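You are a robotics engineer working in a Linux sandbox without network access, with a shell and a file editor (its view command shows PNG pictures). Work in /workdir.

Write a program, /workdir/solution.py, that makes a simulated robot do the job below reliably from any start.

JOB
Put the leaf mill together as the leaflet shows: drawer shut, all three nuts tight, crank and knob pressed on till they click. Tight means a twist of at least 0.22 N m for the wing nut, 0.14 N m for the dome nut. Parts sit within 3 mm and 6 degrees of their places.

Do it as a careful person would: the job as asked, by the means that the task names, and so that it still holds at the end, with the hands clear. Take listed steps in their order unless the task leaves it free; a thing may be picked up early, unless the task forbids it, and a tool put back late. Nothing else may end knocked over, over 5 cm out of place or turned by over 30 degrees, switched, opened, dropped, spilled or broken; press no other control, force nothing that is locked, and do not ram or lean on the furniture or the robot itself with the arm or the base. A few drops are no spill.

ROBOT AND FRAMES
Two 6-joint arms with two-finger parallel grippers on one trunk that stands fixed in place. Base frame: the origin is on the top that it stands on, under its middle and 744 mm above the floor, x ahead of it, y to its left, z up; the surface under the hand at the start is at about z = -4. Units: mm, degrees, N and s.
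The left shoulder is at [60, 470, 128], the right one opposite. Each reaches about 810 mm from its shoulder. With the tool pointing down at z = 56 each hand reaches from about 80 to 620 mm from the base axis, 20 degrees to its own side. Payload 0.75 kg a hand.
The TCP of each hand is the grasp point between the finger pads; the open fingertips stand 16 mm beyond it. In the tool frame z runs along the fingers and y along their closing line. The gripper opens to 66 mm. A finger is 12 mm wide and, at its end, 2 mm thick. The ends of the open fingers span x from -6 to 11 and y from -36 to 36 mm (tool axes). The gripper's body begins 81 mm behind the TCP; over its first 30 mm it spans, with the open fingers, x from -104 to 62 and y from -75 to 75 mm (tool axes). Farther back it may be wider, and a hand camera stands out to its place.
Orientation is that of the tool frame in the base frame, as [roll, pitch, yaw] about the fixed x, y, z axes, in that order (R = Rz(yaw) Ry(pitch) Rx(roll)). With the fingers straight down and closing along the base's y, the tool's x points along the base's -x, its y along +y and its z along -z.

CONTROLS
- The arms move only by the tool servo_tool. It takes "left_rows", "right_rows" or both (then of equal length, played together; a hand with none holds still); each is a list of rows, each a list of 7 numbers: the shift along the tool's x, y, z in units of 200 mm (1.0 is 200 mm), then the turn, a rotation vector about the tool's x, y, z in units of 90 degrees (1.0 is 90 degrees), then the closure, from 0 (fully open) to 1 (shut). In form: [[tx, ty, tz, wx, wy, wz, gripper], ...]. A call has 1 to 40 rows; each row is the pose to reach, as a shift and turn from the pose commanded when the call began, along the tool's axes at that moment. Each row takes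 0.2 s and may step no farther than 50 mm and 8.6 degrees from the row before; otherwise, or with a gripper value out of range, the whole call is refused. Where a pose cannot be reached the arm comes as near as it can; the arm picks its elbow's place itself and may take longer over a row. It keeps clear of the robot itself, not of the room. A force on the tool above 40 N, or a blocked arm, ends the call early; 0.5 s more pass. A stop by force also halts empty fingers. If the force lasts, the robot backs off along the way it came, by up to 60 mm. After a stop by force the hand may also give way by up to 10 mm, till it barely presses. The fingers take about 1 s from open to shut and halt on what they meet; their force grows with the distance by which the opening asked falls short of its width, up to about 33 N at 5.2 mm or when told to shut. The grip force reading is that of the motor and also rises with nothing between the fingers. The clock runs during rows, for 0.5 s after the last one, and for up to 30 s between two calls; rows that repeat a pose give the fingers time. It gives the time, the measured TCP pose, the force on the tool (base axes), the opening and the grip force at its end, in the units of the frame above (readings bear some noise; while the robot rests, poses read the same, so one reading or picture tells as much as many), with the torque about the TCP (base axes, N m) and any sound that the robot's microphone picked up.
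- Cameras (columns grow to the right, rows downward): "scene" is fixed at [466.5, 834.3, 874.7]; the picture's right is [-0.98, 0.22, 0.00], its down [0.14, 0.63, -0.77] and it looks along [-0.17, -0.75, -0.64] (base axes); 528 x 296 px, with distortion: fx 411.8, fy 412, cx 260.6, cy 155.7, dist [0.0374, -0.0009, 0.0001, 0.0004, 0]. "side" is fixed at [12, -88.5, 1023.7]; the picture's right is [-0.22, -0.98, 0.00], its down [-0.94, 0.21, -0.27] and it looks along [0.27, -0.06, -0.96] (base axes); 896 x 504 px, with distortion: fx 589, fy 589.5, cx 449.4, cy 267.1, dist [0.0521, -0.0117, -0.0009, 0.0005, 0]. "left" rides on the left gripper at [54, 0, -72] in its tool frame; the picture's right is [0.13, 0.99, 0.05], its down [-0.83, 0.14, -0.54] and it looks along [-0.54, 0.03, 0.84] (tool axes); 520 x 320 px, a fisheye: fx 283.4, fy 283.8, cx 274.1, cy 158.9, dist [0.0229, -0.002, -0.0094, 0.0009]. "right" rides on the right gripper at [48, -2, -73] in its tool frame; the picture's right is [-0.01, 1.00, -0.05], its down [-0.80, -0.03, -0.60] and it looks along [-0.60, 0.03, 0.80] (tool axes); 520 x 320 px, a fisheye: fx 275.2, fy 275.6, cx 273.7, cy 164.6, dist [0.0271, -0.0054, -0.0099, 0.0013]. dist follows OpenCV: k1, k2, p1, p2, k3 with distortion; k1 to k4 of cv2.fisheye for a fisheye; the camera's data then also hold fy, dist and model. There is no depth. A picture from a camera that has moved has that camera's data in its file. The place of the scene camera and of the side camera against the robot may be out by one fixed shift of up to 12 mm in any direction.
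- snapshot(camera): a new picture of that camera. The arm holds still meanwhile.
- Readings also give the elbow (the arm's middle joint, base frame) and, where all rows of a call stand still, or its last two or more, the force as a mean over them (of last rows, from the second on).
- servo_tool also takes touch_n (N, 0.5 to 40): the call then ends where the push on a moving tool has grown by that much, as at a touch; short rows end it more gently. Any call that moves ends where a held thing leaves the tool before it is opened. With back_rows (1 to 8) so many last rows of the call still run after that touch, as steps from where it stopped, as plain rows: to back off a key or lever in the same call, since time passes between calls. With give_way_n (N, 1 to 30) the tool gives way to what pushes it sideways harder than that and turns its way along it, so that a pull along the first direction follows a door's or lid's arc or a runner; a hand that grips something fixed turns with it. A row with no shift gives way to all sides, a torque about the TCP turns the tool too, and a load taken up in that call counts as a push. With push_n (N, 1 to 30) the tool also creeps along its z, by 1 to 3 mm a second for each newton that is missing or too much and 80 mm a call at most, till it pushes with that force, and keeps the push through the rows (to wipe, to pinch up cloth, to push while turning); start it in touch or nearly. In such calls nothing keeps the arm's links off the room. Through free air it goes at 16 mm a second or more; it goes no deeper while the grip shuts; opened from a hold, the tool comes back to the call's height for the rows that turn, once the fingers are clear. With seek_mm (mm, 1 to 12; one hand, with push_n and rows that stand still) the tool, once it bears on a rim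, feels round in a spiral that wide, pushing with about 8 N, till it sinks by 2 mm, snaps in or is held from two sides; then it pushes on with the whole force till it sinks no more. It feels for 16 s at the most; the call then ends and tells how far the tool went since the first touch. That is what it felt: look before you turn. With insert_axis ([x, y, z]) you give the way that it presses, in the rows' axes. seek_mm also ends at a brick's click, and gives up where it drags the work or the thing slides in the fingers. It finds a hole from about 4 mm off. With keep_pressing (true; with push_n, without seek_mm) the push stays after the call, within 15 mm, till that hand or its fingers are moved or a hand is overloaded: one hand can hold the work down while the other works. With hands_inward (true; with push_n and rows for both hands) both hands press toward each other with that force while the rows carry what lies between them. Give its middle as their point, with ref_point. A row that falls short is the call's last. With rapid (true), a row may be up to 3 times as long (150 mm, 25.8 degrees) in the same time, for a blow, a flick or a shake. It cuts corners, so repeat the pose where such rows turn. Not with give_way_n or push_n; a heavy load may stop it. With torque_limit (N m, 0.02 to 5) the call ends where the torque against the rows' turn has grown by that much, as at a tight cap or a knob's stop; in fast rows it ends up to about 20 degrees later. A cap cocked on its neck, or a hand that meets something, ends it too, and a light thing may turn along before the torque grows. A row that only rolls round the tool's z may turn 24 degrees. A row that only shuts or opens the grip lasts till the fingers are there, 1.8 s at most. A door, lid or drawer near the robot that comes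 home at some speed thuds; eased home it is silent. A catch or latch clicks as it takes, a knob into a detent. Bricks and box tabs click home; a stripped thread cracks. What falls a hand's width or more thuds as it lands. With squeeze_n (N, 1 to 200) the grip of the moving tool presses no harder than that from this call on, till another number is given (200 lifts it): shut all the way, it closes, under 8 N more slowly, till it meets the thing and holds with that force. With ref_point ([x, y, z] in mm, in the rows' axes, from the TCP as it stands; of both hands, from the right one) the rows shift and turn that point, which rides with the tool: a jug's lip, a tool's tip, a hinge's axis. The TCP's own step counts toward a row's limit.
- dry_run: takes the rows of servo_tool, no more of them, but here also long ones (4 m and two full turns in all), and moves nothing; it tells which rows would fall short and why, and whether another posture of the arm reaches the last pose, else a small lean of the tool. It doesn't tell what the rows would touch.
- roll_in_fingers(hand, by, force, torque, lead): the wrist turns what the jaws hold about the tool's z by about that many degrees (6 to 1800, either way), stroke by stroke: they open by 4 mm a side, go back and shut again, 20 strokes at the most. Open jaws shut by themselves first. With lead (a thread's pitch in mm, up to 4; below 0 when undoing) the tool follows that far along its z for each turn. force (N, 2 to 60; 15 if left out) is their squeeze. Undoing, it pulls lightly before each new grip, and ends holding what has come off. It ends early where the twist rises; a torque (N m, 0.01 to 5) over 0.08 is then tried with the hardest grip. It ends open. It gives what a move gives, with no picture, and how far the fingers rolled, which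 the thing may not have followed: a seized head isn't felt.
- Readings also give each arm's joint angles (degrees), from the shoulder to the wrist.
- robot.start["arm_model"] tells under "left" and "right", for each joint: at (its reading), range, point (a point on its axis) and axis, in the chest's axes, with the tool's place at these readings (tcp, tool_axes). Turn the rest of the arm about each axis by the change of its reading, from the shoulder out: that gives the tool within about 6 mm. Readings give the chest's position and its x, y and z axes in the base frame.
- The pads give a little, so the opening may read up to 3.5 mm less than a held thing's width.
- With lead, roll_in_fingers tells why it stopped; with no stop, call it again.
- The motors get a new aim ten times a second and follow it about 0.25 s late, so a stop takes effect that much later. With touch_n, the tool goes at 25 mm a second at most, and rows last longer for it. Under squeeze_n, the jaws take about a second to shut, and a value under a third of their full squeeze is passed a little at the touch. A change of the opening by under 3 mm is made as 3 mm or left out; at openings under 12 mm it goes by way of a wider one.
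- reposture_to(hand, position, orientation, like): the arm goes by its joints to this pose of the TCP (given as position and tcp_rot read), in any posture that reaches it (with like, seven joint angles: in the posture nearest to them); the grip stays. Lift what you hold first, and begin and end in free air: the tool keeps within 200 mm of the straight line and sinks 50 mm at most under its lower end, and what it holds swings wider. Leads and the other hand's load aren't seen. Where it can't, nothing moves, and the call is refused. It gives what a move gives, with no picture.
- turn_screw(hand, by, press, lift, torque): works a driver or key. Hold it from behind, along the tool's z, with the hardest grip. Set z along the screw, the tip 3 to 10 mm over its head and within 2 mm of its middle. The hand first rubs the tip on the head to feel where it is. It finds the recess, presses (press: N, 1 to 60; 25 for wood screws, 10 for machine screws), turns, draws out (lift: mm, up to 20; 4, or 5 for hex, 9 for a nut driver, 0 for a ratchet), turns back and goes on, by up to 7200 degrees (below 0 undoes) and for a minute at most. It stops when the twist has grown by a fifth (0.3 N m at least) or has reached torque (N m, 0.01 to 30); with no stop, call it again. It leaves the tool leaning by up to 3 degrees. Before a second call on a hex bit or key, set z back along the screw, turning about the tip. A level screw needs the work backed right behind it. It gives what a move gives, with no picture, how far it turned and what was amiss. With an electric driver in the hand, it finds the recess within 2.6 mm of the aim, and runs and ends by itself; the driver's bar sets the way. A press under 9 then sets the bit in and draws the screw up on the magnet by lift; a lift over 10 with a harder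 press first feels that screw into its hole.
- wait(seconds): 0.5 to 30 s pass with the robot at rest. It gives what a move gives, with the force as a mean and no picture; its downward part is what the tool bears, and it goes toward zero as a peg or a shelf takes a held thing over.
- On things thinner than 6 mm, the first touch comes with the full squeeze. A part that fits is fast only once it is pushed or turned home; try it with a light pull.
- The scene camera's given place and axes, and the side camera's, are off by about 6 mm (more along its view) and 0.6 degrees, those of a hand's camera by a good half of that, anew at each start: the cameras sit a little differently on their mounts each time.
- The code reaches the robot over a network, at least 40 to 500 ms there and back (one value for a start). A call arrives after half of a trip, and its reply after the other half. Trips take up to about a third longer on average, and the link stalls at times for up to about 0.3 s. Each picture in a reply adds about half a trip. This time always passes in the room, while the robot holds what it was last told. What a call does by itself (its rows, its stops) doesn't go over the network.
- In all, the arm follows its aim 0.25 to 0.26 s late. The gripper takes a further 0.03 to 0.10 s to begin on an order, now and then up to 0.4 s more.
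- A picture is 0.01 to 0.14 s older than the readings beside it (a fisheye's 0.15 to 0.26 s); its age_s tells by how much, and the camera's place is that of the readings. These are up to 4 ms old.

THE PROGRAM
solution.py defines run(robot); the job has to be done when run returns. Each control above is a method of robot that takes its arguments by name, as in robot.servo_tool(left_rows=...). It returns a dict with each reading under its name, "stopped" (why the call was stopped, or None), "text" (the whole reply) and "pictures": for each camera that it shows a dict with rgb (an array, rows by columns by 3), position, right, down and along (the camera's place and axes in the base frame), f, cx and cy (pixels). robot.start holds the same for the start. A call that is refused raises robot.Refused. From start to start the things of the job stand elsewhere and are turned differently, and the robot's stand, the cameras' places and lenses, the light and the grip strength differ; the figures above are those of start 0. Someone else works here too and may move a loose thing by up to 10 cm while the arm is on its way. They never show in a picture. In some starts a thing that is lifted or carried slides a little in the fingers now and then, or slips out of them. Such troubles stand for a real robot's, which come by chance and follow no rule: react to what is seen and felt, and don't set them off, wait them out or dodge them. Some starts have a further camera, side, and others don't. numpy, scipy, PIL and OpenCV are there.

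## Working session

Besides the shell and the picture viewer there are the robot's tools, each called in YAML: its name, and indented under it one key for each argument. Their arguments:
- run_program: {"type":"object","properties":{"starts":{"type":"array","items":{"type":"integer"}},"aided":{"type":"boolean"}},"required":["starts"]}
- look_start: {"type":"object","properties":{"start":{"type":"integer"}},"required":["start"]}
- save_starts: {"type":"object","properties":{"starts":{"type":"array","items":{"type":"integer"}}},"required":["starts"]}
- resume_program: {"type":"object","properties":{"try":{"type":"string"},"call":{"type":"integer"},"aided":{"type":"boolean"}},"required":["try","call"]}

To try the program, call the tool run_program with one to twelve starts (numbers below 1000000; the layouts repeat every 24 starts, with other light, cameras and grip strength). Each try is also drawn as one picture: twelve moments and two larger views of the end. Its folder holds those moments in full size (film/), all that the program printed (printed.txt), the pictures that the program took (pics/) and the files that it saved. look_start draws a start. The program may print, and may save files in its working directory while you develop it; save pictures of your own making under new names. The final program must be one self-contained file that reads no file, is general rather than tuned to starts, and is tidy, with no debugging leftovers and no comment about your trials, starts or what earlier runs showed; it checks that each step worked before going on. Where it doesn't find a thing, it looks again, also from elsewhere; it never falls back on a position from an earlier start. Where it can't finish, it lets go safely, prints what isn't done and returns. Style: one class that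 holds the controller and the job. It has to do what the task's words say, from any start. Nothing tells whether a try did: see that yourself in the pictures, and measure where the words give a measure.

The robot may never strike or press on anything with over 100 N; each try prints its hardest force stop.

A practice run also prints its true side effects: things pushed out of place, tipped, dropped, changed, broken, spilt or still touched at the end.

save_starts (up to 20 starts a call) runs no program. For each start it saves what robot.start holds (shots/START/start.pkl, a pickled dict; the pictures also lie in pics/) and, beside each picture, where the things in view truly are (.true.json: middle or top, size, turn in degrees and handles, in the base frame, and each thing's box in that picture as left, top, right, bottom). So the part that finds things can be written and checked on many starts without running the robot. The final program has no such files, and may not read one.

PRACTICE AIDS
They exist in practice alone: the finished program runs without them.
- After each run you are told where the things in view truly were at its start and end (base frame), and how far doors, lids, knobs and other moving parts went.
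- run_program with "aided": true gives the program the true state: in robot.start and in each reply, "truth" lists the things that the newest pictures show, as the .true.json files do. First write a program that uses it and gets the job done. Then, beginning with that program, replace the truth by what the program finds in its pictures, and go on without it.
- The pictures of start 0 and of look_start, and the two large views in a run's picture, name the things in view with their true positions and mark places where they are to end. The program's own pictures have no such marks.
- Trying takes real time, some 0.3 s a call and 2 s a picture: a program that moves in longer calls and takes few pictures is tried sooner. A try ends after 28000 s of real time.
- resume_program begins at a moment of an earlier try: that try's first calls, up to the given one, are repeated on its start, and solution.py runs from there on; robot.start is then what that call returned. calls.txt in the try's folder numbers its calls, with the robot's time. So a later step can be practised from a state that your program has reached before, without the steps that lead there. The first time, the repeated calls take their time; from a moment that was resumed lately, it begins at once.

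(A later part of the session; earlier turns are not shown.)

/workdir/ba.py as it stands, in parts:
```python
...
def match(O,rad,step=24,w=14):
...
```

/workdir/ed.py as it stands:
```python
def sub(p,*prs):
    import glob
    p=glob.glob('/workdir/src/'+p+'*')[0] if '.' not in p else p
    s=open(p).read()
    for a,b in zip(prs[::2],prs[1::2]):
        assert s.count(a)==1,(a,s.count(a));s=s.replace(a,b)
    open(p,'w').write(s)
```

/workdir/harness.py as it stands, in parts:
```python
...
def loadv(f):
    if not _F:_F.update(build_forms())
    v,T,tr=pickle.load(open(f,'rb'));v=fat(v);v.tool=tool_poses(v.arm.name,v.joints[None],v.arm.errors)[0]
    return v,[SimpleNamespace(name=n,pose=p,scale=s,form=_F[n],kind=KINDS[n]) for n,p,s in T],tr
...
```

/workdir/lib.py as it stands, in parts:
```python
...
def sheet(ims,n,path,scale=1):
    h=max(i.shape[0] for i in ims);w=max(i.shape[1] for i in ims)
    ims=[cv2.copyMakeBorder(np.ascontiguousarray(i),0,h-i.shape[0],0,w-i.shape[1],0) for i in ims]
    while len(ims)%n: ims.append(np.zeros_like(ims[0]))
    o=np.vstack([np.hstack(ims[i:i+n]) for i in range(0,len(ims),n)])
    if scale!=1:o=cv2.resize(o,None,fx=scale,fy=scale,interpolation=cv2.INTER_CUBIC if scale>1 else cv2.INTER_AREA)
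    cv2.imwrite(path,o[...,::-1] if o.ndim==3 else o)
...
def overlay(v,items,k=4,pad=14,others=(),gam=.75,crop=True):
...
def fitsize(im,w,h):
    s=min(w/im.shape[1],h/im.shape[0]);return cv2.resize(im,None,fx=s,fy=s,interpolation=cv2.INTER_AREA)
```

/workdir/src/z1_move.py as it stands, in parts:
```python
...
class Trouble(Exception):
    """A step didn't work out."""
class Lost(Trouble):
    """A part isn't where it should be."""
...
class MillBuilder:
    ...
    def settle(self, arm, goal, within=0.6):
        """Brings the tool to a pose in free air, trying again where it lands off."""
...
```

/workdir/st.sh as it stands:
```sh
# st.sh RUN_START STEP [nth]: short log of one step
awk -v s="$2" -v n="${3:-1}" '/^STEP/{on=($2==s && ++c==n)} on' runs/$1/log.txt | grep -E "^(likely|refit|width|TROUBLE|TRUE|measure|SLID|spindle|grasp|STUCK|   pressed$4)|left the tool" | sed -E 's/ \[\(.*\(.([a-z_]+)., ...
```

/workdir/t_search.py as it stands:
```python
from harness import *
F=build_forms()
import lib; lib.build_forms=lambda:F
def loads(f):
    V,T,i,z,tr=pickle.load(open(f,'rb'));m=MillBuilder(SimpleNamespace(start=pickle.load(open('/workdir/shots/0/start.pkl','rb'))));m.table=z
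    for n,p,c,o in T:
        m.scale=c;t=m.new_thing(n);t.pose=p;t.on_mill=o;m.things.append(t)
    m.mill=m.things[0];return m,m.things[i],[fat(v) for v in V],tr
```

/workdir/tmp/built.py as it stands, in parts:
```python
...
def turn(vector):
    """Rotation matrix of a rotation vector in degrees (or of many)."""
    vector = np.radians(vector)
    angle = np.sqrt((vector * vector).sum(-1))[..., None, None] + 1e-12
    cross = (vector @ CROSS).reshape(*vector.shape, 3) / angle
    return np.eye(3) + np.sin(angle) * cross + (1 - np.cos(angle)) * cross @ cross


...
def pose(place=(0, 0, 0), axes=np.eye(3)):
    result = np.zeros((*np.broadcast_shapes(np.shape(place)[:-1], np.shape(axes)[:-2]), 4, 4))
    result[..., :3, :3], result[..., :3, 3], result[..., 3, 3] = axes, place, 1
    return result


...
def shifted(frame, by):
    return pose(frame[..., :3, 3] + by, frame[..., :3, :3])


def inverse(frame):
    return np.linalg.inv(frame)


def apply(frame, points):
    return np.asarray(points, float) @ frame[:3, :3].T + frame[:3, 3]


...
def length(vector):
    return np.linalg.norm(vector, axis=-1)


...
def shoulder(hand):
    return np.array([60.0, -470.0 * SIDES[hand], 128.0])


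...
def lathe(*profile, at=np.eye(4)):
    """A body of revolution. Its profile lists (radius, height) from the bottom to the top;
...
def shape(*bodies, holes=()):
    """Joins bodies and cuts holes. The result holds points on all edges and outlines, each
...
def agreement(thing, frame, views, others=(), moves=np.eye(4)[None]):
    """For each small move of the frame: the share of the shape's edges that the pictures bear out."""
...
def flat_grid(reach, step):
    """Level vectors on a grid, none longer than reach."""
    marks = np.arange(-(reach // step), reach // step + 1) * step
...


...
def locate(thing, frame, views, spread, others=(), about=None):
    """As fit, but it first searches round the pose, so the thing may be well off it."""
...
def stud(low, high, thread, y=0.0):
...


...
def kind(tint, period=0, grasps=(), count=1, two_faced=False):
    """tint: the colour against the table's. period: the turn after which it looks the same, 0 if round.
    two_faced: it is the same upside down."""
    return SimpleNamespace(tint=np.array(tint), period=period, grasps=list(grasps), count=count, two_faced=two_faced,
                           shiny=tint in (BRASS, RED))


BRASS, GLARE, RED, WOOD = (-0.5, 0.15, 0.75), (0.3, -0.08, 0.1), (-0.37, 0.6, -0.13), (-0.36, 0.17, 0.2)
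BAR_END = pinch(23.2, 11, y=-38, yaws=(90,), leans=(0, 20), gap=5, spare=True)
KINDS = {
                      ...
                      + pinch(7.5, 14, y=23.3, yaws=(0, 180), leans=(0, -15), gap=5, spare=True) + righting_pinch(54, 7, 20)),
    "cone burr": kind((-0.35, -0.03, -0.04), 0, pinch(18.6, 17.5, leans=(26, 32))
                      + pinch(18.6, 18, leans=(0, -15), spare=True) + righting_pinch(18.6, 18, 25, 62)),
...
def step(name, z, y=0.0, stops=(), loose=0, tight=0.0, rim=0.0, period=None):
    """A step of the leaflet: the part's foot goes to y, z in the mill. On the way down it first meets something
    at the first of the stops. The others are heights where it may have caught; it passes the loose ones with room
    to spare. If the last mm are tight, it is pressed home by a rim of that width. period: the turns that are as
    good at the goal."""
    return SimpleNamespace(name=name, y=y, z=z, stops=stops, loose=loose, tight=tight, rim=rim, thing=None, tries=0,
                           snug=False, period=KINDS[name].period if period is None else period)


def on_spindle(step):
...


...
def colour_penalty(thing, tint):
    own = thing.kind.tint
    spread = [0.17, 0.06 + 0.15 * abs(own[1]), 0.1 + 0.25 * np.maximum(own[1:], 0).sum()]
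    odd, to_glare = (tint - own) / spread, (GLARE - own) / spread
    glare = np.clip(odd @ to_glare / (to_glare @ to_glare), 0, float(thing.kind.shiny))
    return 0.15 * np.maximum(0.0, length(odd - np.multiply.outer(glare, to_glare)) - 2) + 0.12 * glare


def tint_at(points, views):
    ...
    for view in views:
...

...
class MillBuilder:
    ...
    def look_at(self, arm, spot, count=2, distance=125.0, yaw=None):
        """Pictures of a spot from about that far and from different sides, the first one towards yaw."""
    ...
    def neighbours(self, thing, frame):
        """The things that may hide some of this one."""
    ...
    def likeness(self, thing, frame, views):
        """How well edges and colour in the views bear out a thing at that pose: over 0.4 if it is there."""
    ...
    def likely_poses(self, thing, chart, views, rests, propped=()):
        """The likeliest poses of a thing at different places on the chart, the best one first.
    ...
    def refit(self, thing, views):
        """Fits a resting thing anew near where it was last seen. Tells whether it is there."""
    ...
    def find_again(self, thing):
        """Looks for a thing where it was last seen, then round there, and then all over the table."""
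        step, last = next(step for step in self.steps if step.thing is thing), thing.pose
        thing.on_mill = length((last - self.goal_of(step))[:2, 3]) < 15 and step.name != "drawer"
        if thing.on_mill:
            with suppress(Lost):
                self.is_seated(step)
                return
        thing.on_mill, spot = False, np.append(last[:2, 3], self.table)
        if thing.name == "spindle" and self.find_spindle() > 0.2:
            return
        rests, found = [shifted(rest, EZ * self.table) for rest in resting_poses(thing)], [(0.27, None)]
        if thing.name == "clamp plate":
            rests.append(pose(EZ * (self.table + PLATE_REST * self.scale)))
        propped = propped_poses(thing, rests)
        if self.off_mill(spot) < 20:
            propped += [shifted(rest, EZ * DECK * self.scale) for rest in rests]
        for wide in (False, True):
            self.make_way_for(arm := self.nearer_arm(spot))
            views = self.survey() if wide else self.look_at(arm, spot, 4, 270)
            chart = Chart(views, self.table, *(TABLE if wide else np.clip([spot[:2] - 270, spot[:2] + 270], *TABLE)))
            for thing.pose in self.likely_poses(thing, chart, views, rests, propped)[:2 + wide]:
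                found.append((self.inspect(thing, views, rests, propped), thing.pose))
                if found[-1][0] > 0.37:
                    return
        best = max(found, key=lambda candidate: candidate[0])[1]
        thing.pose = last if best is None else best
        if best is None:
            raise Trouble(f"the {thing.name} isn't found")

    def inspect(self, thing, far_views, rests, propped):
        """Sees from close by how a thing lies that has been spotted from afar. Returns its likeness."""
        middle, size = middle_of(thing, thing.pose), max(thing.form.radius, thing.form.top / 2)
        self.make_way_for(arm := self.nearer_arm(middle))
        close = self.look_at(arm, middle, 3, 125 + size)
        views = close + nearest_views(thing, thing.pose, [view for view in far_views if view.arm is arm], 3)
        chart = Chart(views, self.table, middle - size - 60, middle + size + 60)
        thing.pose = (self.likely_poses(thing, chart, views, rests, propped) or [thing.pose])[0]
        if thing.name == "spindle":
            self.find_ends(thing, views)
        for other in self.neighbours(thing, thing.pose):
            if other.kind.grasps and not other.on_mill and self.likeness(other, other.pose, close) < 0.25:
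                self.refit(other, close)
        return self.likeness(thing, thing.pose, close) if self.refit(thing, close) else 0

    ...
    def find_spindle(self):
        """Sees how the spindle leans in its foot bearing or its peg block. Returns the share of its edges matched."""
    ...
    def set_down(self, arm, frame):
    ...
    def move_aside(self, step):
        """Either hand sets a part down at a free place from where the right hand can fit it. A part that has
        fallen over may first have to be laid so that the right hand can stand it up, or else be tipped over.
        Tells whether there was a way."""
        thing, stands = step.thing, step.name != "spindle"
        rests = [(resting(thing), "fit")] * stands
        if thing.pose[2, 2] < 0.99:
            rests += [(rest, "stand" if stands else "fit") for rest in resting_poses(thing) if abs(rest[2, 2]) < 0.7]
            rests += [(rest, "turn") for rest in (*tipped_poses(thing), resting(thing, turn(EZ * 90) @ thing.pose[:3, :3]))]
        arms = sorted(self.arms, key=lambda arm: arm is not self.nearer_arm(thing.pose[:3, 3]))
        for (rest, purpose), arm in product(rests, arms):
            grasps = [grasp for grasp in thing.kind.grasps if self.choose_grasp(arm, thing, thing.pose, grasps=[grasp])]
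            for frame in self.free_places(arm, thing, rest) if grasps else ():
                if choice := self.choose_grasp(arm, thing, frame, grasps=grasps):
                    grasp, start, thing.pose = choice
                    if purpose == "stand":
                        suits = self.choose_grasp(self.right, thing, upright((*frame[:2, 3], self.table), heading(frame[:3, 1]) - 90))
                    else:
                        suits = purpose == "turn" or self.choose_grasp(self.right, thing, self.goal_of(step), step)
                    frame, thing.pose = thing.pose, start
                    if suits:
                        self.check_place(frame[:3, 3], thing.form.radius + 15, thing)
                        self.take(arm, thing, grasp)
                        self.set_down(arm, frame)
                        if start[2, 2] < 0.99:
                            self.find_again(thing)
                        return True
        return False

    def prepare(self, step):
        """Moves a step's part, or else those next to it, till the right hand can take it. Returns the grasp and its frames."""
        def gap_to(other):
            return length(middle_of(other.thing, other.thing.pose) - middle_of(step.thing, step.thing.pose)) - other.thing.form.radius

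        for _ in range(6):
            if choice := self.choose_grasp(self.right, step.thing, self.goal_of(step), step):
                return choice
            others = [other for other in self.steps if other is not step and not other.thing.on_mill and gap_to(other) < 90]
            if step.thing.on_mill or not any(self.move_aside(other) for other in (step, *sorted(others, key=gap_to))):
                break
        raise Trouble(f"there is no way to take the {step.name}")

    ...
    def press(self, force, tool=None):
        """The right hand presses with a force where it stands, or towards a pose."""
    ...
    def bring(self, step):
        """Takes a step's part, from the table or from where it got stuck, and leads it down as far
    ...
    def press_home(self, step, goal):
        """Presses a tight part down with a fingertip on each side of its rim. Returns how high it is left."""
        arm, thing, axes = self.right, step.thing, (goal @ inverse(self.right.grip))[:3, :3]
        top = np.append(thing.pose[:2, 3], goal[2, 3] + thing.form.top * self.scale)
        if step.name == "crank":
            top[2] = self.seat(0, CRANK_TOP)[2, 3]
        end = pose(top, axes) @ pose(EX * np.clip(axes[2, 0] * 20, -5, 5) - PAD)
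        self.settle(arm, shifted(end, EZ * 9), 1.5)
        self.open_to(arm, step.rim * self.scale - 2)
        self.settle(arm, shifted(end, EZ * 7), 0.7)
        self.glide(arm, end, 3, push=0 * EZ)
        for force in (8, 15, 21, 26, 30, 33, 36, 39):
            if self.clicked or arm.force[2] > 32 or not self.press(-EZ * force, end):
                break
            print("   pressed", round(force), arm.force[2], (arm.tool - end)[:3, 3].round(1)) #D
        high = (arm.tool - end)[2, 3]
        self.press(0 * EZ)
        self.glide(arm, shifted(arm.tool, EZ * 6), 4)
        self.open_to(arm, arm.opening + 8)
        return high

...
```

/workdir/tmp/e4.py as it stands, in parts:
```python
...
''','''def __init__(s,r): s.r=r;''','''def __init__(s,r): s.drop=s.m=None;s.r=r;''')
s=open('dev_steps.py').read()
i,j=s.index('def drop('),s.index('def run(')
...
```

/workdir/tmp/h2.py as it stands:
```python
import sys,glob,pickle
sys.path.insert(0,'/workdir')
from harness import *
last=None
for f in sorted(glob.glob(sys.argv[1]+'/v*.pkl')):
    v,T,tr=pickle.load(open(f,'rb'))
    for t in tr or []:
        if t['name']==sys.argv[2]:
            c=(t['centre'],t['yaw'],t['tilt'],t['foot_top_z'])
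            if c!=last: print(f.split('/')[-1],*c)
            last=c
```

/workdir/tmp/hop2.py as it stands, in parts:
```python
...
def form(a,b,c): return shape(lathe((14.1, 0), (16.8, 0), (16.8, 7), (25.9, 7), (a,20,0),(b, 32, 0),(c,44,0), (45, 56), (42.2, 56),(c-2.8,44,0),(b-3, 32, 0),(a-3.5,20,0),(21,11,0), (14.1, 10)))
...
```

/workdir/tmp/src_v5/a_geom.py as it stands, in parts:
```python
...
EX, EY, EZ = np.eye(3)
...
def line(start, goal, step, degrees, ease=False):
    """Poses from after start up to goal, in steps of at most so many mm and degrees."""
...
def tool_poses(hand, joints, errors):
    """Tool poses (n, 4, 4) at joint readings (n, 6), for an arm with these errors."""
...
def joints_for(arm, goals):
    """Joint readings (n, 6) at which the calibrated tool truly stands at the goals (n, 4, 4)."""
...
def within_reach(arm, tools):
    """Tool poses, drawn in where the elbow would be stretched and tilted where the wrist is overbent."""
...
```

View /workdir/tmp/a045.png

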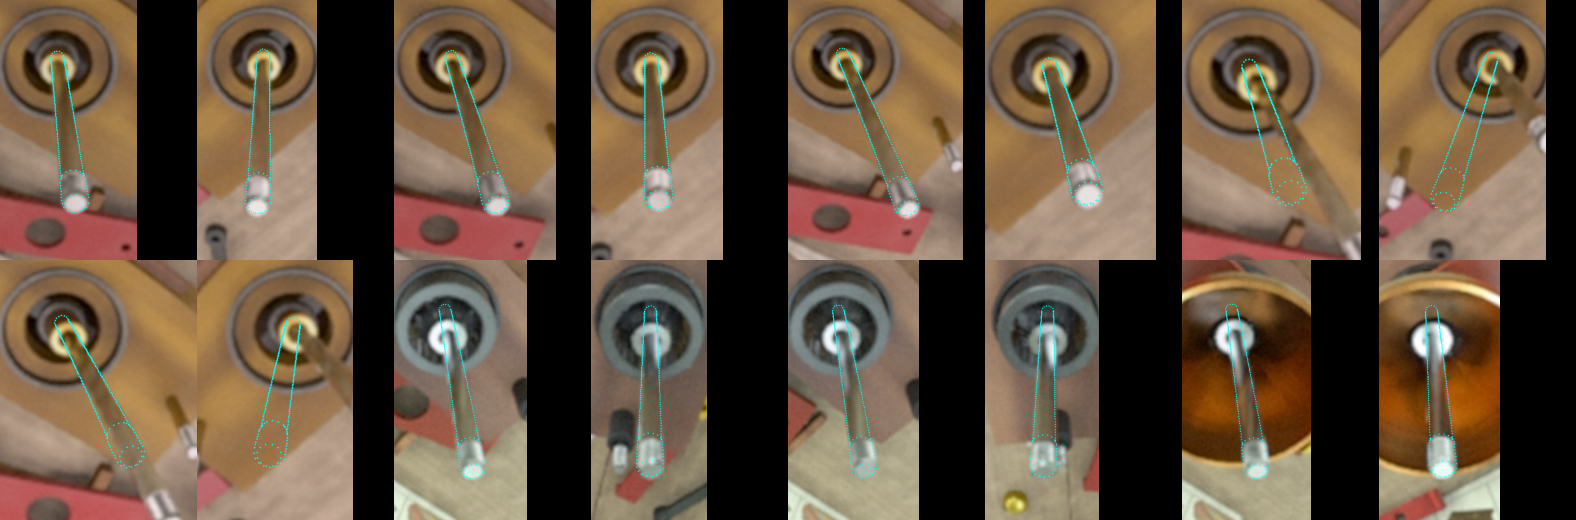

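```bash
cd /workdir && python - <<'E'
from ed import sub
sub('e_','''        "spindle": shape(stud(0, SPINDLE_LENGTH, 13))}''','''        "spindle": shape(stud(0, SPINDLE_LENGTH, 13)),
        "spindle's tip": shape(lathe((0, 118), (3.6, 118, 0), (3.6, 132, 0), (3.9, 133), (3.9, 144, 0), (3, 145), (0, 145)))}''')
sub('z2','''        views = self.look_at(self.right, apply(foot, EZ * 133 * self.scale), 2, 135)
        old = spindle.pose #D
        spindle.pose, quality = locate(spindle, foot, views, [play, play, 0.05, 2.5, 2.5, 0], self.neighbours(spindle, foot))
''','''        tip, views, others = SimpleNamespace(form=self.forms["spindle's tip"], scale=self.scale), [], self.neighbours(spindle, foot)
        for most in (3.6, 8):  # the shaft mirrors its surroundings, so the tip is looked for first
            views += self.look_at(self.right, apply(foot, EZ * 133 * self.scale), 2, 135)
            frame, quality = max((locate(tip, foot @ pose(axes=turn(lean)), views, [0, 0, 0.3, 1.3, 1.3, 0], others)
                                  for lean in flat_grid(most, 2.5)), key=lambda fitted: fitted[1])
            if quality > 0.27:
                break
        old = spindle.pose #D
        spindle.pose, _ = fit(spindle, pose(foot[:3, 3], frame[:3, :3]), views, [play, play, 0.05, 0.5, 0.5, 0], others, (2, 1.2))
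''','self.find_spindle() > 0.2:','self.find_spindle() > 0.24:')
sub('z3','''        if (on_spindle(step) or step.name == "spindle") and not thing.on_mill:
            self.find_spindle()
''','''        if (on_spindle(step) or step.name == "spindle" and thing.pose[2, 2] > 0.9) and not thing.on_mill:
            if self.find_spindle() < 0.21:
                raise Trouble("the spindle isn't seen") if on_spindle(step) else Lost(thing)
''')
E
cat > tmp/fb.py <<'E'
import sys,glob,re
name=sys.argv[1]
for d in sorted(glob.glob('runs/04[0125]_start*')):
    L=open(d+'/log.txt').read().split('STEP ');s=[x for x in L if x.startswith(name)]
    if not s: continue
    o=[]
    for l in s[0].split('\n'):
        m=re.match(r'   pressed (\d+) ([\d.-]*) ?\[(.*)\]',l)
        if m:
            v=list(map(float,m[3].split()))
            if not m[2]:
                if m[1]=='10': o.append(f'| ({v[0]},{v[1]}){v[2]}');done=False
            elif not done:
                if v[2]<1.6: o.append(f'in@{float(m[2]):.0f}');done=True
                elif float(m[2])>31: o.append(f'X{v[2]}');done=True
    if o: print(d[5:8],d[14:],*o[:8])
E
python tmp/fb.py foot
```

```text
040 27 | (-0.2,0.9)2.4 in@9
041 26 | (-0.6,-0.2)1.2 in@11
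041 30 | (-0.1,0.1)4.1 X3.5 | (-0.1,0.6)3.8 in@30
041 31 | (-0.8,0.2)0.2 in@13
041 32 | (-0.4,0.6)0.0 in@10
041 33 | (-0.7,0.1)0.1 in@14
041 34 | (-0.5,-0.1)-0.8 in@8
041 35 | (-0.2,0.2)0.4 in@14
041 36 | (0.0,0.3)0.3 in@12
042 32 | (-0.3,0.2)2.2
042 33 | (-0.2,0.2)0.1 in@14
042 34 | (-0.3,0.5)3.6 in@15
042 39 | (-0.8,-0.3)-0.5 in@12
042 40 | (-0.3,0.1)0.5 in@14
042 41 | (-0.3,-0.1)0.1 in@15
042 42 | (0.4,0.5)3.3 | (-0.2,0.1)0.4 in@16
042 43 | (-0.5,-0.3)0.1 in@14
042 44 | (-0.8,-0.8)-1.3 in@14
042 46 | (-0.7,-0.1)1.3 in@14
045 55 | (0.1,0.6)4.2 in@21
045 56 | (-1.1,0.1)-0.5 in@9
045 57 | (-0.9,0.1)0.2 in@13
045 58 | (-0.1,0.0)3.4 in@30
045 59 | (0.2,0.5)3.2 X4.4 | (-0.4,0.9)4.0 X4.3 | (-0.6,0.5)3.2 X4.1 | (0.1,0.9)3.4 X4.2
045 60 | (-0.8,-0.2)0.1 in@13
045 61 | (-0.3,-0.2)0.6 in@12
045 62 | (-0.1,0.5)1.3 in@9
```

```bash
cd /workdir && cat > tmp/fb2.py <<'E'
import sys,glob,re,numpy as np,collections
np.set_printoptions(precision=2,suppress=True,linewidth=200)
R=collections.defaultdict(list)
for d in sorted(glob.glob('runs/04[0125]_start*')):
    for s in open(d+'/log.txt').read().split('STEP ')[1:]:
        n=s.split(' cpu')[0];f=lambda p:[list(map(float,x.split())) for x in re.findall(p,s)]
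        a,b,c=f(r'   pressed 5 \[(.*)\]'),f(r'   pressed 10 \[(.*)\]'),f(r'measure '+n.strip('2')+r' \S+ \S+ \[(.*?)\]')
        if a and c: R[n].append((a[0],(b or a)[0],c[-1]))
for n,v in R.items():
    v=np.array(v);print(n,len(v),'hand xy',np.median(v[:,1,:2],0),v[:,1,:2].std(0),'seen',np.median(v[:,2],0))
    if n in('foot bearing','ring burr','flanged bush','crank'): print('   5/10:',*[f'{a:.1f}/{b:.1f}' for a,b in sorted(zip(v[:,0,2],v[:,1,2]))])
E
python tmp/fb2.py; for p in ring flanged; do python tmp/fb.py $p | awk '{$1="";printf "%s;",$0}'; echo; done
```

```text
foot bearing 26 hand xy [-0.3  0.1] [0.36 0.33] seen [ 0.26  0.76 58.53]
   5/10: 0.1/0.0 0.1/0.1 0.1/0.1 0.2/0.2 0.3/0.1 0.4/0.1 0.4/0.3 0.6/0.5 1.0/0.1 1.1/0.2 1.4/1.2 1.4/1.3 1.6/1.3 1.8/0.4 2.5/0.6 3.4/-0.8 3.4/3.3 3.6/2.2 3.7/3.4 3.9/-1.3 3.9/3.6 4.2/-0.5 4.2/3.2 4.2/4.2 4.3/4.1 4.7/-0.5
cone burr 21 hand xy [0.1 0.8] [0.61 0.82] seen [ 0.19  1.   82.49]
ring burr 20 hand xy [-0.1  0. ] [0.65 0.85] seen [-0.54 -0.08 72.81]
   5/10: -0.2/-0.3 -0.1/-0.3 0.3/0.3 0.4/0.3 0.4/0.3 0.4/0.4 0.5/0.4 0.6/0.4 0.7/0.3 0.7/0.6 0.8/0.7 0.8/0.8 0.8/0.8 0.9/0.8 0.9/0.9 1.0/0.9 1.1/1.0 1.3/1.0 5.4/5.1 5.5/5.4
spacer 18 hand xy [-0.2   0.25] [0.32 0.33] seen [-0.17 73.56 73.06]
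spacer2 18 hand xy [-0.05  0.2 ] [0.34 0.33] seen [ -0.29 -73.64  72.96]
clamp plate 16 hand xy [ 0.05 -0.15] [0.41 0.58] seen [-0.16  0.44 99.73]
hopper 15 hand xy [0.  0.2] [0.58 0.24] seen [ -0.32   0.21 101.21]
bearing bar 12 hand xy [0.3 0.2] [0.3  0.51] seen [  0.21  -0.34 149.21]
flanged bush 12 hand xy [0.  0.1] [0.32 0.48] seen [  0.21  -0.26 158.68]
   5/10: -0.7/-1.1 -0.1/-0.1 0.1/0.0 0.2/0.1 0.3/0.2 0.5/0.5 0.6/0.5 0.6/0.5 0.8/0.8 2.9/1.2 3.4/1.1 4.3/2.6
nylon collar 12 hand xy [0.  0.3] [0.37 0.41] seen [  0.2    0.32 173.09]
crank 12 hand xy [0.1  0.15] [0.37 0.53] seen [  0.05  -2.24 185.88]
   5/10: 0.9/0.8 1.1/0.1 1.2/1.1 1.4/0.9 1.5/1.5 1.6/1.2 1.6/1.4 1.6/1.5 1.8/2.0 1.9/1.7 3.9/3.6 4.1/4.0
 27 | (0.1,-0.2)0.6 in@10; 26 | (2.5,-2.7)5.4 X7.2 | (2.8,-2.8)5.3 X4.3 | (0.3,-0.8)4.0 X7.5 | (1.0,-0.1)4.7 X11.0; 30 | (0.1,-0.3)0.8 in@11; 31 | (-0.3,-0.4)1.0 in@11; 33 | (-0.3,0.3)0.3 in@13; 34 | (-1.0,2.2)5.1 in@8; 35 | (0.6,-0.1)0.3 in@12; 36 | (-0.1,-0.5)0.8 in@10; 32 | (0.1,-0.1)0.3 in@13; 33 | (0.3,-0.1)0.4 X1.6; 34 | (-0.1,0.4)-0.3 in@11; 39 | (0.3,0.4)0.4 in@11; 40 | (0.2,0.9)0.9 in@12; 41 | (-0.2,-0.0)0.7 in@12; 42 | (0.6,0.1)0.3 in@11; 43 | (-0.1,-0.4)0.4 in@10; 44 | (-0.1,0.5)0.6 in@13; 46 | (-0.2,0.0)1.0 X1.6; 59 | (-0.2,0.1)0.8 in@10; 60 | (-0.2,-0.2)-0.3 in@11; 61 | (0.4,0.4)0.9 in@25;
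 27 | (-0.3,-0.6)1.5 in@13; 30 | (0.1,0.2)-1.1 in@11; 31 | (-0.2,0.8)0.5 in@15; 35 | (-0.1,-0.1)0.8 in@11; 36 | (0.0,0.2)0.5 in@13; 32 | (-0.1,0.6)1.1 in@17; 33 | (-0.7,-0.8)0.1 in@14; 34 | (0.4,0.8)1.2 in@19; 41 | (0.4,-0.1)0.2 in@12; 42 | (0.2,0.5)0.0 in@12; 43 | (0.0,-0.5)-0.1 in@13; 46 | (0.4,0.0)2.6 X1.6; 59 | (-0.4,-0.2)0.5 in@15;
```

```bash
cd /workdir && python - <<'E'
from ed import sub
sub('z3','''        goal = self.bring(step)
        for force in (5, 10)[:0 if goal is None else 1 + bool(step.tight)]:
            self.press(-EZ * force, goal @ inverse(arm.grip))
            print("   pressed", round(force), (arm.tool @ arm.grip - goal)[:3, 3].round(1)) #D
''','''        if (goal := self.bring(step)) is not None:
            self.ease_in(step, goal)
''','''    def press_home(self, step, goal):''','''    def ease_in(self, step, goal):
        """Presses the load down lightly. Where it stands on the rim of a close seat, it is tried a little aside."""
        arm = self.right
        for tries in range(10 if step.tight and step.name != "crank" else 1):
            tool = shifted(goal, turn(EZ * (60 + 137.5 * tries)) @ EX * 0.45 * tries ** 0.5) @ inverse(arm.grip)
            if tries:
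                self.press(0 * EZ)
                self.settle(arm, shifted(tool, EZ * ((arm.tool - tool)[2, 3] + 2)), 0.7)
            for force in (5, 10)[:1 + bool(step.tight)]:
                self.press(-EZ * force, tool)
                print("   pressed", round(force), (arm.tool @ arm.grip - goal)[:3, 3].round(1)) #D
            if (arm.tool - tool)[2, 3] < 2.4:
                return

    def press_home(self, step, goal):''')
E
bash st.sh 045_start61 hopper | tail -12; grep -E "^  #" runs/045_start61/log.txt | tail -4 | cut -c1-100; echo; bash st.sh 045_start60 bearing | grep -v "inf" | tail -32;  echo; bash st.sh 045_start62 cone | grep -v "inf" | tail -32
```

```text
spindle 0.47 tip [3.45 0.19] moved [-0.59 0.16]
TRUE spindle [357, -212, 129] 144 1 [56, 202] mill z [ 61.7 206.98]
grasp hopper right 23.7 (0, 5.6)
refit hopper 0.82 [-0.15 0.12 0 ]
width hopper 5.3 5.6
 #976 2377s r 6 [416.2, -87.7, 211.2] [162.3, -1.7, -160.7]
TROUBLE the hand was stopped on its way @carry.travel
TROUBLE the hopper isn't where it was [('let_go', 2081), ('check_load', 1526)]
likely hopper [473 7]60 [ 264 -221]63
likely hopper [474 8]58 [508 70]180
refit hopper 0.58 [ 0 -0 0]
      7 TROUBLE there is no free way @park.travel
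  #995 2446s l 2  [448.6, 38.6, 76.2] [179.9, 12.4, 136.7] F [-3.7, 3.4, 0.0] Tz 0.03 o 65.5 0.1 
  #997 2451s l 19  [512.6, 69.1, 64.6] [176.9, 20.9, 76.4] F [-0.2, -0.7, 0.6] Tz -0.03 o 65.5 0.0 
  #999 2456s l 20  [431.8, -3.9, 103.7] [-178.5, 11.2, 176.6] F [-0.9, 1.7, 0.7] Tz -0.01 o 65.5 0.1
  #1000 2458s l 6  [431.2, -3.2, 76.3] [-178.7, 11.2, 176.7] F [2.1, -2.5, -1.2] Tz 0.0 o 65.5 0.1 

grasp crank right 23.5 (0, 20.8)
grasp crank right 23.4 (0, 20.8)
refit nylon collar 0.79 [-0.11 -0.07 0 ]
refit crank 0.73 [-0.2 -0.46 0 ]
width crank 21.7 22.6
grasp crank right 23.5 (0, 20.8)
grasp crank right 20.5 (0, 20.8)
grasp crank right 18.1 (20, 20.8)
grasp crank right 10.9 (35, 20.8)
grasp crank right 15.9 (-20, 20.8)
grasp crank right 12.8 (20, 20.8)
grasp crank right 20.5 (0, 14)
grasp crank right 17.6 (0, 14)
grasp crank right 23.5 (0, 20.8)
grasp crank right 23.4 (0, 20.8)
refit nylon collar 0.81 [ 0.06 -0.27 0 ]
refit crank 0.7 [ 0.16 -0.71 0 ]
width crank 21.7 22.6
grasp crank right 23.5 (0, 20.8)
grasp crank right 20.5 (0, 20.8)
grasp crank right 18.1 (20, 20.8)
grasp crank right 10.9 (35, 20.8)
grasp crank right 15.9 (-20, 20.8)
grasp crank right 12.8 (20, 20.8)
grasp crank right 20.5 (0, 14)
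grasp crank right 17.6 (0, 14)
grasp crank right 23.5 (0, 20.8)
grasp crank right 23.4 (0, 20.8)
refit nylon collar 0.81 [-0.01 0.41 0 ]
refit crank 0.71 [ 0.06 -0.62 0 ]
width crank 21.7 22.6
TROUBLE there is no way to take the bearing bar @bring.prepare

refit cone burr -0.27 [-4.33 -1.75 -0 ]
refit cone burr -0.09 [8.45 2.57 0 ]
TROUBLE the cone burr isn't where it was @take.grip
likely cone burr [ 232 -290]180 [ 463 -117]180
likely cone burr [ 232 -290]180 [ 259 -214]123
refit cone burr 0.28 [-0.01 -0 -0 ]
likely cone burr [ 463 -117]179 [ 535 -160]88
refit cone burr 0.44 [0.01 0.04 0 ]
spindle 0.38 tip [0.64 5.31] moved [-0.8 -0.61]
TRUE spindle [330, -155, 125] -48 2 [53, 197] mill z [ 62.77 208.55]
grasp clamp plate right 20.1 (24, 56.2)
grasp clamp plate right 19.3 (30, 56.2)
grasp clamp plate right 18.7 (24, 56.2)
grasp clamp plate right 18.8 (24, 56.2)
refit clamp plate 0.79 [-0.23 -1.12 -0 ]
width clamp plate 55.7 55.5
TROUBLE there is no way to take the cone burr @bring.prepare
spindle 0.43 tip [0.95 6.04] moved [0.31 0.73]
TRUE spindle [330, -155, 125] -48 2 [53, 197] mill z [ 62.77 208.55]
TROUBLE there is no way to take the cone burr @bring.prepare
spindle 0.41 tip [1.16 5.9 ] moved [ 0.2 -0.14]
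TRUE spindle [330, -155, 125] -48 2 [53, 197] mill z [ 62.77 208.55]
TROUBLE there is no way to take the cone burr @bring.prepare
spindle 0.4 tip [0.77 5.99] moved [-0.38 0.09]
TRUE spindle [330, -155, 125] -48 2 [53, 197] mill z [ 62.77 208.55]
TROUBLE there is no way to take the cone burr @bring.prepare
spindle 0.43 tip [0.86 5.47] moved [ 0.09 -0.52]
TRUE spindle [330, -155, 125] -48 2 [53, 197] mill z [ 62.77 208.55]
TROUBLE there is no way to take the cone burr @bring.prepare
spindle 0.38 tip [1.24 6.04] moved [0.38 0.57]
TRUE spindle [330, -155, 125] -48 2 [53, 197] mill z [ 62.77 208.55]
TROUBLE there is no way to take the cone burr @bring.prepare
```

```bash
cd /workdir && bash st.sh 045_start62 cone | grep -v "^grasp" | sed -n 4,22p; grep -A28 "^width cone" runs/045_start62/log.txt | grep -v miss | sed -n 24,44p | cut -c1-150; echo; bash st.sh 045_start60 bearing | grep -v "^grasp\|crank\|nylon" | sed -n 5,14p; python tmp/h2.py runs/045_start60 'bearing bar' | tail -2;  python tmp/h2.py runs/045_start62 'cone burr'; ls runs/045_start62/search* runs/045_start61/search* runs/045_start60/search* | cut -c15-26 | tr '\n' ' '
```

```text
width cone burr 16.9 18.4
 #293 690s r 20 [252.9, -255.2, 247.4] [178.6, 7, -60]
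TROUBLE the hand was stopped on its way @carry.travel
TROUBLE the cone burr isn't where it was [('let_go', 2081), ('check_load', 1526)]
likely cone burr [ 232 -290]180 [ 307 -131]180
likely cone burr [ 232 -291]180 [ 309 -290]0
refit cone burr 0.27 [ 0.13 0.24 -0 ]
likely cone burr [ 250 -109]77 [279 -69]108
refit cone burr 0.4 [-0.04 -0.57 -0 ]
spindle 0.35 tip [1.44 5.93] moved [ 0.04 -0.08]
TRUE spindle [330, -155, 125] -48 2 [53, 197] mill z [ 62.77 208.55]
      9 grasp cone burr right -inf []
      3 grasp cone burr right -inf []
     25 grasp cone burr right -inf (135, 18.6)
      8 grasp cone burr left -inf []
      3 grasp cone burr left -inf []
     25 grasp cone burr left -inf (135, 18.6)
      8 grasp cone burr right -inf []
      3 grasp cone burr right -inf []

 #1265 2945s r 20 [319.3, -156.8, 265.1] [-179.6, 0.5, -97.2]
TROUBLE the hand was stopped on its way @carry.travel
TROUBLE the bearing bar isn't where it was [('let_go', 2081), ('check_load', 1526)]
measure bearing bar 0.1 0.15 [ -2.01 -4.28 225.09] -0.7 tilt 3.8
TRUE bearing bar [501, -355, 13] 86 142 [-2, 28] mill z [ 0 27.65]
measure bearing bar 0.08 0.18 [ 3.86 -1.58 156.5 ] -15.9 tilt 2.5
TRUE bearing bar [501, -355, 13] 86 142 [-2, 28] mill z [ 0 27.65]
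likely bearing bar [ 101 -290]180 [ 503 -360]50
likely bearing bar [ 204 -190]90 [ 131 -230]90
refit bearing bar -0.2 [ 1.02 -0.79 0 ]
v139_held.pkl [354.0, -337.0, 26.0] -111.0 0 [17.0, 34.0]
v140_seat.pkl [501.0, -355.0, 13.0] 86.0 142 [-2.0, 28.0]
v001_pre.pkl [171.0, -330.0, 4.0] -103.0 0 [-9.0, 16.0]
v024_held.pkl [170.0, -330.0, 23.0] -103.0 0 [10.0, 36.0]
v027_pre.pkl [234.0, -290.0, 4.0] -121.0 180 [-9.0, 16.0]
60/search011 60/search012 60/search018 60/search019 60/search025 60/search026 60/search076 60/search077 60/search086 60/search087 60/search095 60/search096 60/search144 60/search145 60/search149 60/search202 60/search203 61/search038 61/search039 61/search045 61/search046 61/search083 61/search084 61/search102 61/search103 62/search025 62/search026 62/search030 62/search039 62/search040 62/search044 
```

```bash
cd /workdir && python - <<'E'
from harness import *
import glob
ims=[]
for s,ns in ((62,(27,28,29,31,32,45)),(60,(146,150,151,152)),(61,(104,105))):
    for n in ns:
        v,T,tr=loadv(glob.glob(f'runs/045_start{s}/v{n:03d}_*.pkl')[0]);t=T[0]
        ims.append(fitsize(overlay(v,[(t,t.pose)],k=3,pad=50),260,240));print(s,n,t.name[:4],agreement(t,t.pose,[v]).round(2),tint_at(apply(t.pose,t.form.core*t.scale),[v]).round(2),end=' | ')
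sheet(ims,6,'tmp/a.png')
E
```

```text
62 27 cone [0.54] [ 0.27 -0.09 -0.25] | 62 28 cone [0.58] [ 0.55 -0.17 -0.29] | 62 29 cone [0.61] [ 0.53 -0.09 -0.32] | 62 31 cone [0.38] [ 0.05 -0.04 -0.01] | 62 32 cone [0.04] [-0.5  -0.03  0.07] | 62 45 cone [0.65] [-0.62 -0.2   0.02] | 60 146 bear [-0.05] [-0.18  0.01  0.01] | 60 150 bear [0.81] [-0.5   0.82 -0.16] | 60 151 bear [0.72] [-0.51  0.77 -0.15] | 60 152 bear [0.79] [-0.55  0.84 -0.15] | 61 104 hopp [0.59] [-0.84  0.31  0.8 ] | 61 105 hopp [0.82] [-0.92  0.32  0.86] | 
```

View /workdir/tmp/a.png

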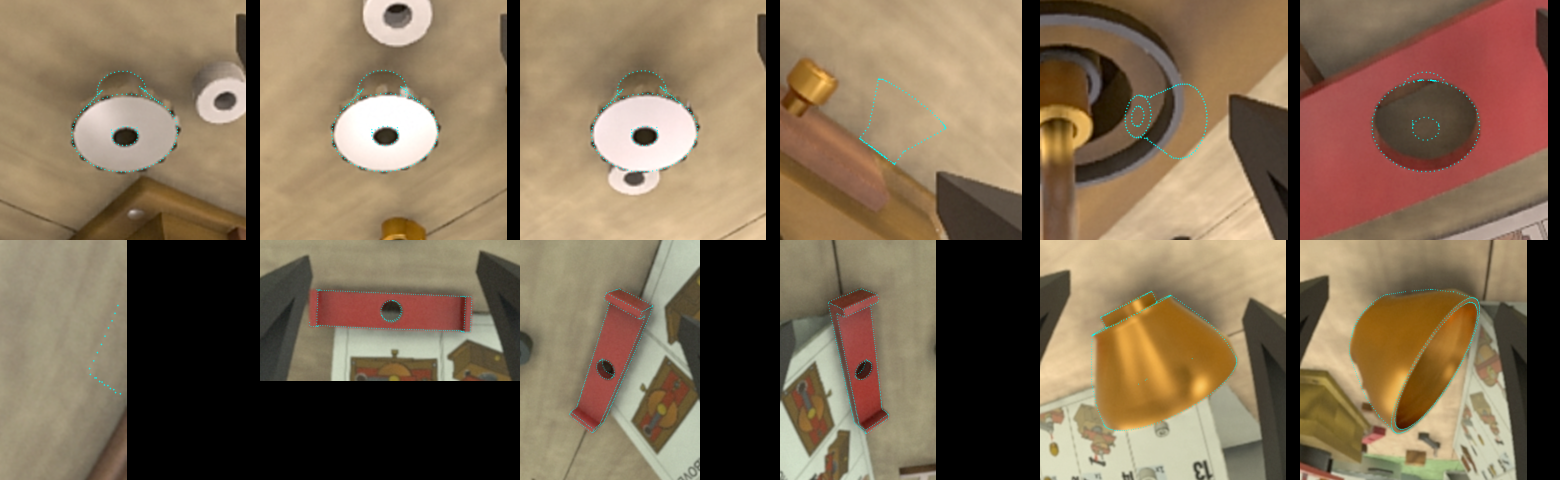

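```bash
cd /workdir && python - <<'E'
from ed import sub
sub('e_','''                           shiny=tint in (BRASS, RED))''','''                           glare=GLARES.get(tint))''',
'''BRASS, GLARE, RED, WOOD = (-0.5, 0.15, 0.75), (0.3, -0.08, 0.1), (-0.37, 0.6, -0.13), (-0.36, 0.17, 0.2)
''','''BRASS, RED, STEEL, WOOD = (-0.5, 0.15, 0.75), (-0.37, 0.6, -0.13), (-0.35, -0.03, -0.04), (-0.36, 0.17, 0.2)
GLARES = {BRASS: (0.3, -0.08, 0.1), RED: (0.3, -0.08, 0.1), STEEL: (0.4, -0.1, -0.25)}
''','kind((-0.35, -0.03, -0.04), 0,','kind(STEEL, 0,')
sub('f_','''    odd, to_glare = (tint - own) / spread, (GLARE - own) / spread
    glare = np.clip(odd @ to_glare / (to_glare @ to_glare), 0, float(thing.kind.shiny))
''','''    odd, to_glare = (tint - own) / spread, ((thing.kind.glare or own) - own) / spread
    glare = np.clip(odd @ to_glare / (to_glare @ to_glare + 1e-9), 0, 1)
''')
sub('z2','''            for thing.pose in self.likely_poses(thing, chart, views, rests, propped)[:2 + wide]:
                found.append((self.inspect(thing, views, rests, propped), thing.pose))
''','''            for rank, thing.pose in enumerate(self.likely_poses(thing, chart, views, rests, propped)[:2 + wide]):
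                found.append((self.inspect(thing, views, rests, propped) - 0.08 * bool(rank), thing.pose))
''','''        return self.likeness(thing, thing.pose, close) if self.refit(thing, close) else 0''',
'''        return np.median([self.likeness(thing, thing.pose, [view]) for view in close]) if self.refit(thing, close) else 0''')
sub('z3','''            others = [other for other in self.steps if other is not step and not other.thing.on_mill and gap_to(other) < 90]
''','''            others = [other for other in self.steps if not (other is step or other.thing.on_mill or other.moved) and gap_to(other) < 90]
''','''                        self.set_down(arm, frame)
                        if start''','''                        self.set_down(arm, frame)
                        step.moved = True
                        if start''')
sub('e_','snug=False, period','snug=False, moved=False, period')
E
grep -n "def within_reach" -A16 src/a_geom.py; grep -n "def joint_path" -A14 src/a_geom.py; grep -n "PARKED =" -A2 src/*.py; grep -n "JOINT_RANGE =" src/*.py; python - <<'E'
from t_search import *
m,t,V,tr=loads('runs/045_start61/search103.pkl');a=m.left;a.errors=V[-1].arm.errors;a.joints=V[-1].joints;a.tool=tool_poses('left',a.joints[None],a.errors)[0]
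print(a.joints,a.tool[:3,3],joints_for(a,[PARKED['left']]))
ends=np.array([a.tool,PARKED['left']])
for h in (310,370):
    tops=within_reach(a,shifted(ends,np.outer(h-ends[:,2,3],EZ)));print(tops[:,:3,3]);print(joints_for(a,[a.tool,*line(a.tool,tops[0],25,7,ease=True)])[::3].round())
E
```

```text
173:def within_reach(arm, tools):
174-    """Tool poses, drawn in where the elbow would be stretched and tilted where the wrist is overbent."""
175-    for _ in range(12):
176-        joints = joints_for(arm, tools)
177-        far, bent = joints[:, 2:3] < JOINT_RANGE[0, 2] + 2, joints[:, 4:5] > JOINT_RANGE[1, 4] - 2
178-        if not (far | bent).any():
179-            break
180-        inward = unit((shoulder(arm.name) - tools[:, :3, 3]) * [1, 1, 0])
181-        tools = pose(tools[:, :3, 3] + 8 * far * inward, turn(2 * bent * np.cross(EZ, inward)) @ tools[:, :3, :3])
182-    return tools
183-
184-
185-def joint_path(arm, start, goal, step=30.0):
186-    """Joint angles from after start up to goal, in steps of about so many mm at the tool."""
187-    tools = tool_poses(arm.name, np.linspace(start, goal, 9), 0 * ERROR_SPREAD)
188-    way = np.linalg.norm(np.diff(tools[:, :3, 3], axis=0), axis=1).sum()
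189-    angle = np.linalg.norm(turn_of(tools[:-1, :3, :3].transpose(0, 2, 1) @ tools[1:, :3, :3]), axis=1).sum()
185:def joint_path(arm, start, goal, step=30.0):
186-    """Joint angles from after start up to goal, in steps of about so many mm at the tool."""
187-    tools = tool_poses(arm.name, np.linspace(start, goal, 9), 0 * ERROR_SPREAD)
188-    way = np.linalg.norm(np.diff(tools[:, :3, 3], axis=0), axis=1).sum()
189-    angle = np.linalg.norm(turn_of(tools[:-1, :3, :3].transpose(0, 2, 1) @ tools[1:, :3, :3]), axis=1).sum()
190-    return [start + (goal - start) * share for share in shares(max(way / step, angle / 7.5), ease=True)]
191-
192-
193-# ---------------------------------------------------------------- cameras
194-
195-def project(view, points):
196-    """Pixels of points of the room in a hand camera's fisheye picture."""
197-    local = (points - view.pose[:3, 3]) @ view.pose[:3, :3]
198-    off = np.hypot(local[..., 0], local[..., 1]) + 1e-9
199-    angle = np.arctan2(off, local[..., 2])
src/b_calib.py:18:PARKED = {"left": pose((300, 380, 310), hand_axes(-20)), "right": pose((300, -470, 270), hand_axes(10))}
src/b_calib.py-19-CALIBRATION_ROUNDS = ((22, (10, 6, 4, 2, 2, 1)), (6, (2, 1, 0.5)), (3, (0.5, 0.4, 0.3)))
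src/b_calib.py-20-
src/a_geom.py:98:JOINT_RANGE = np.array([[-170, -100, 26, -170, 15, -170], [170, 66, 173, 170, 122, 170]])
[-54.5   51.99  36.81   7.94  83.18 -51.46] [431.45   8.31  74.92] [[-21.18 -17.41  92.17  -0.13 102.62   1.96]]
[[371.27  83.11 310.  ]
 [300.   380.   310.  ]]
[[-54.  52.  37.   8.  83. -51.]
 [-55.  44.  41.   8.  87. -51.]
 [-55.  38.  40.   8.  94. -50.]
 [-55.  35.  33.   8. 104. -49.]
 [-55.  41.  11.   9. 120. -46.]]
[[371.27  83.11 370.  ]
 [300.   380.   370.  ]]
[[-54.  52.  37.   8.  83. -51.]
 [-55.  44.  41.   8.  86. -51.]
 [-55.  38.  39.   8.  92. -50.]
 [-55.  36.  29.   8. 103. -49.]
 [-55.  39.  11.   9. 117. -47.]
 [-55.  35.  11.  10. 119. -46.]]
```

```bash
cd /workdir && python - <<'E'
from ed import sub
sub('a_','    for _ in range(12):\n        joints = joints_for(arm, tools)','    for _ in range(25):\n        joints = joints_for(arm, tools)')
E
bash st.sh 045_start59 crank | grep -v "^grasp" | head -24; grep -n "stopped\|stop by\|40 N" runs/045_start59/log.txt | grep -v "TROUBLE\|Trouble\|torque\|touch" | cut -c1-260 | head -3; cat t_find.py | head -30
```

```text
spindle 0.4 tip [-0.09 0.73] moved [ 0.53 -1.67]
TRUE spindle [331, -131, 130] 168 0 [59, 201] mill z [ 62.26 207.19]
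refit crank 0.78 [-0.19 0.31 0 ]
width crank 19.4 20.4
STUCK crank 1
 pressed 5 [0.2 1 1.5]
 pressed 10 [-0.1 0.6 1.5]
 pressed 8 15 [-0.2 1.7 3 ]
 pressed 15 20.9 [-0.9 0.5 2 ]
measure crank 0.47 0.47 [ -0.28 -3.1 186.14] 0.7 tilt 1.3
TRUE crank [331, -172, 193] -89 1 [176, 210] mill z [181.68 216.38]
TROUBLE the crank isn't home [('mount', 1763)]
width crank 19.4 20.4
STUCK crank 1
 pressed 5 [ 0.1 -1.3 0 ]
 pressed 10 [ 0.3 -0.6 -0 ]
measure crank 0.48 0.48 [ 0.3 -3.49 186 ] -0.4 tilt 1.6
      2 TRUE crank [331, -172, 193] -90 2 [176, 210] mill z [181.68 216.38]
455:  #315 842s r 7  [333.4, -132.0, 99.0] [177.6, -0.6, -136.7] F [-0.8, -0.1, 1.2] Tz 0.02 o 10.4 0.0 ['stopped in row 7 (right hand): the force on the tool passed its limit at 40 N (the readings are from after the stop); the commanded pose is now the measur
1695:  #1027 2495s r 7  [334.3, -62.7, 130.7] [-173.2, 0.6, 154.5] F [1.1, 0.7, 1.4] Tz -0.01 o 19.8 0.0 ['stopped in row 3 (right hand): the held thing left the tool; the commanded pose is now the measured one']
2241:  #1337 3301s r 8  [163.2, -289.1, 41.3] [177.6, -1.0, -122.2] F [-0.5, 0.3, -2.6] Tz 0.0 o 0.0 25.3 ['stopped in row 7 (right hand): the held thing left the tool; the commanded pose is now the measured one']
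from harness import *
import io,contextlib
F=build_forms()
for s in sys.argv[1:]:
    m=MillBuilder.__new__(MillBuilder);m.forms=F;m.scale=1;m.things=[]
    m.arms,m.table,m.views,T=pickle.load(open(f'data/survey{s}.pkl','rb'));[fat(v) for v in m.views]
    t0=time.process_time();o=io.StringIO()
    with contextlib.redirect_stdout(o): m.chart_things(m.views)
    L=['/'.join(x.split()[-1].replace('0.','') for x in l.split('[')[:2]) for l in o.getvalue().split('\n') if l.startswith('likely')];bad=[]
    for t in T:
        n=NM.get(t['name'],t['name'])
        if not m.named(n): continue
        d=min(length(apply(x.pose,{'drawer':[28,0,0],'crank':[0,-39,0]}.get(n,[0,0,0]))[:2]-t['centre'][:2]) for x in m.things if x.name==n)
        if d>14:bad.append((n,round(d)))
    p=m.mill.pose[:3,3]
    print(s,'%.0fs %.3f'%(time.process_time()-t0,m.scale),p.round(),'r%.0f'%length((p-shoulder('right'))[:2]),' '.join(L),bad or '',flush=True)
    pickle.dump([(t.name,t.pose,t.scale) for t in m.things],open(f'data/things{s}.pkl','wb'))
```

```bash
cd /workdir && python - <<'E'
from ed import sub
sub('z3','''        high = (arm.tool - end)[2, 3]
''','''        high = 0 if self.clicked else (arm.tool - end)[2, 3]
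''')
sub('t_find.py',"' '.join(L),","","    pickle.dump([(t.name","    if 0: pickle.dump([(t.name",",p.round(),'r%.0f'%length((p-shoulder('right'))[:2])","")
E
export OMP_NUM_THREADS=1; (timeout 570 python t_find.py 0 1 2 3 4 5 6 7 8 9 10 11 > tmp/o1.txt 2>&1 &) ; sleep 3; timeout 560 python t_find.py 12 13 14 15 16 17 18 19 20 21 22 23 2>&1 | tr '\n' ';' | cut -c1-900; sleep 10; tr '\n' ';' < tmp/o1.txt | cut -c1-900
```

```text
12 17s 1.086 ;13 18s 1.004 ;14 19s 0.989 ;15 18s 1.016 ;16 15s 1.080 ;17 16s 1.021 ;18 16s 0.947 ;19 16s 1.048 ;20 15s 1.080 ;21 15s 0.945 ;22 17s 0.971 ;23 19s 1.010 ;
0 18s 0.982 ;1 18s 0.998 ;2 18s 0.997 ;3 18s 0.990 ;4 15s 1.036 ;5 16s 0.983 ;6 16s 0.994 ;7 15s 0.995 ;8 15s 0.949 ;9 15s 1.042 ;10 17s 0.977 ;11 18s 0.981 ;
```

```bash
cd /workdir && python - <<'E'
import re
s=open('dev_steps.py').read()
a=s.index('DROP=');b=s.index('def run')
s=s[:a]+"""DROP={79:['spindle','cone burr','flanged bush'],80:['spindle','clamp plate','dome nut'],81:['spindle','crank'],82:['wing nut','knob'],85:['hopper','crank'],86:['cone burr','ring burr','knob']}
"""+s[b:]
open('dev_steps.py','w').write(s)
E
export OMP_NUM_THREADS=1; timeout 300 python t_plan.py 7 13 15 | cut -c1-200; cp dev_steps.py solution.py; rm -rf runs/00* runs/01* runs/02* runs/03*
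```

```text
7 18s >spac >nut
13 17s >spac >nut
15 20s >spac >platR^230[437.-93.][190.-41.] >nut
```

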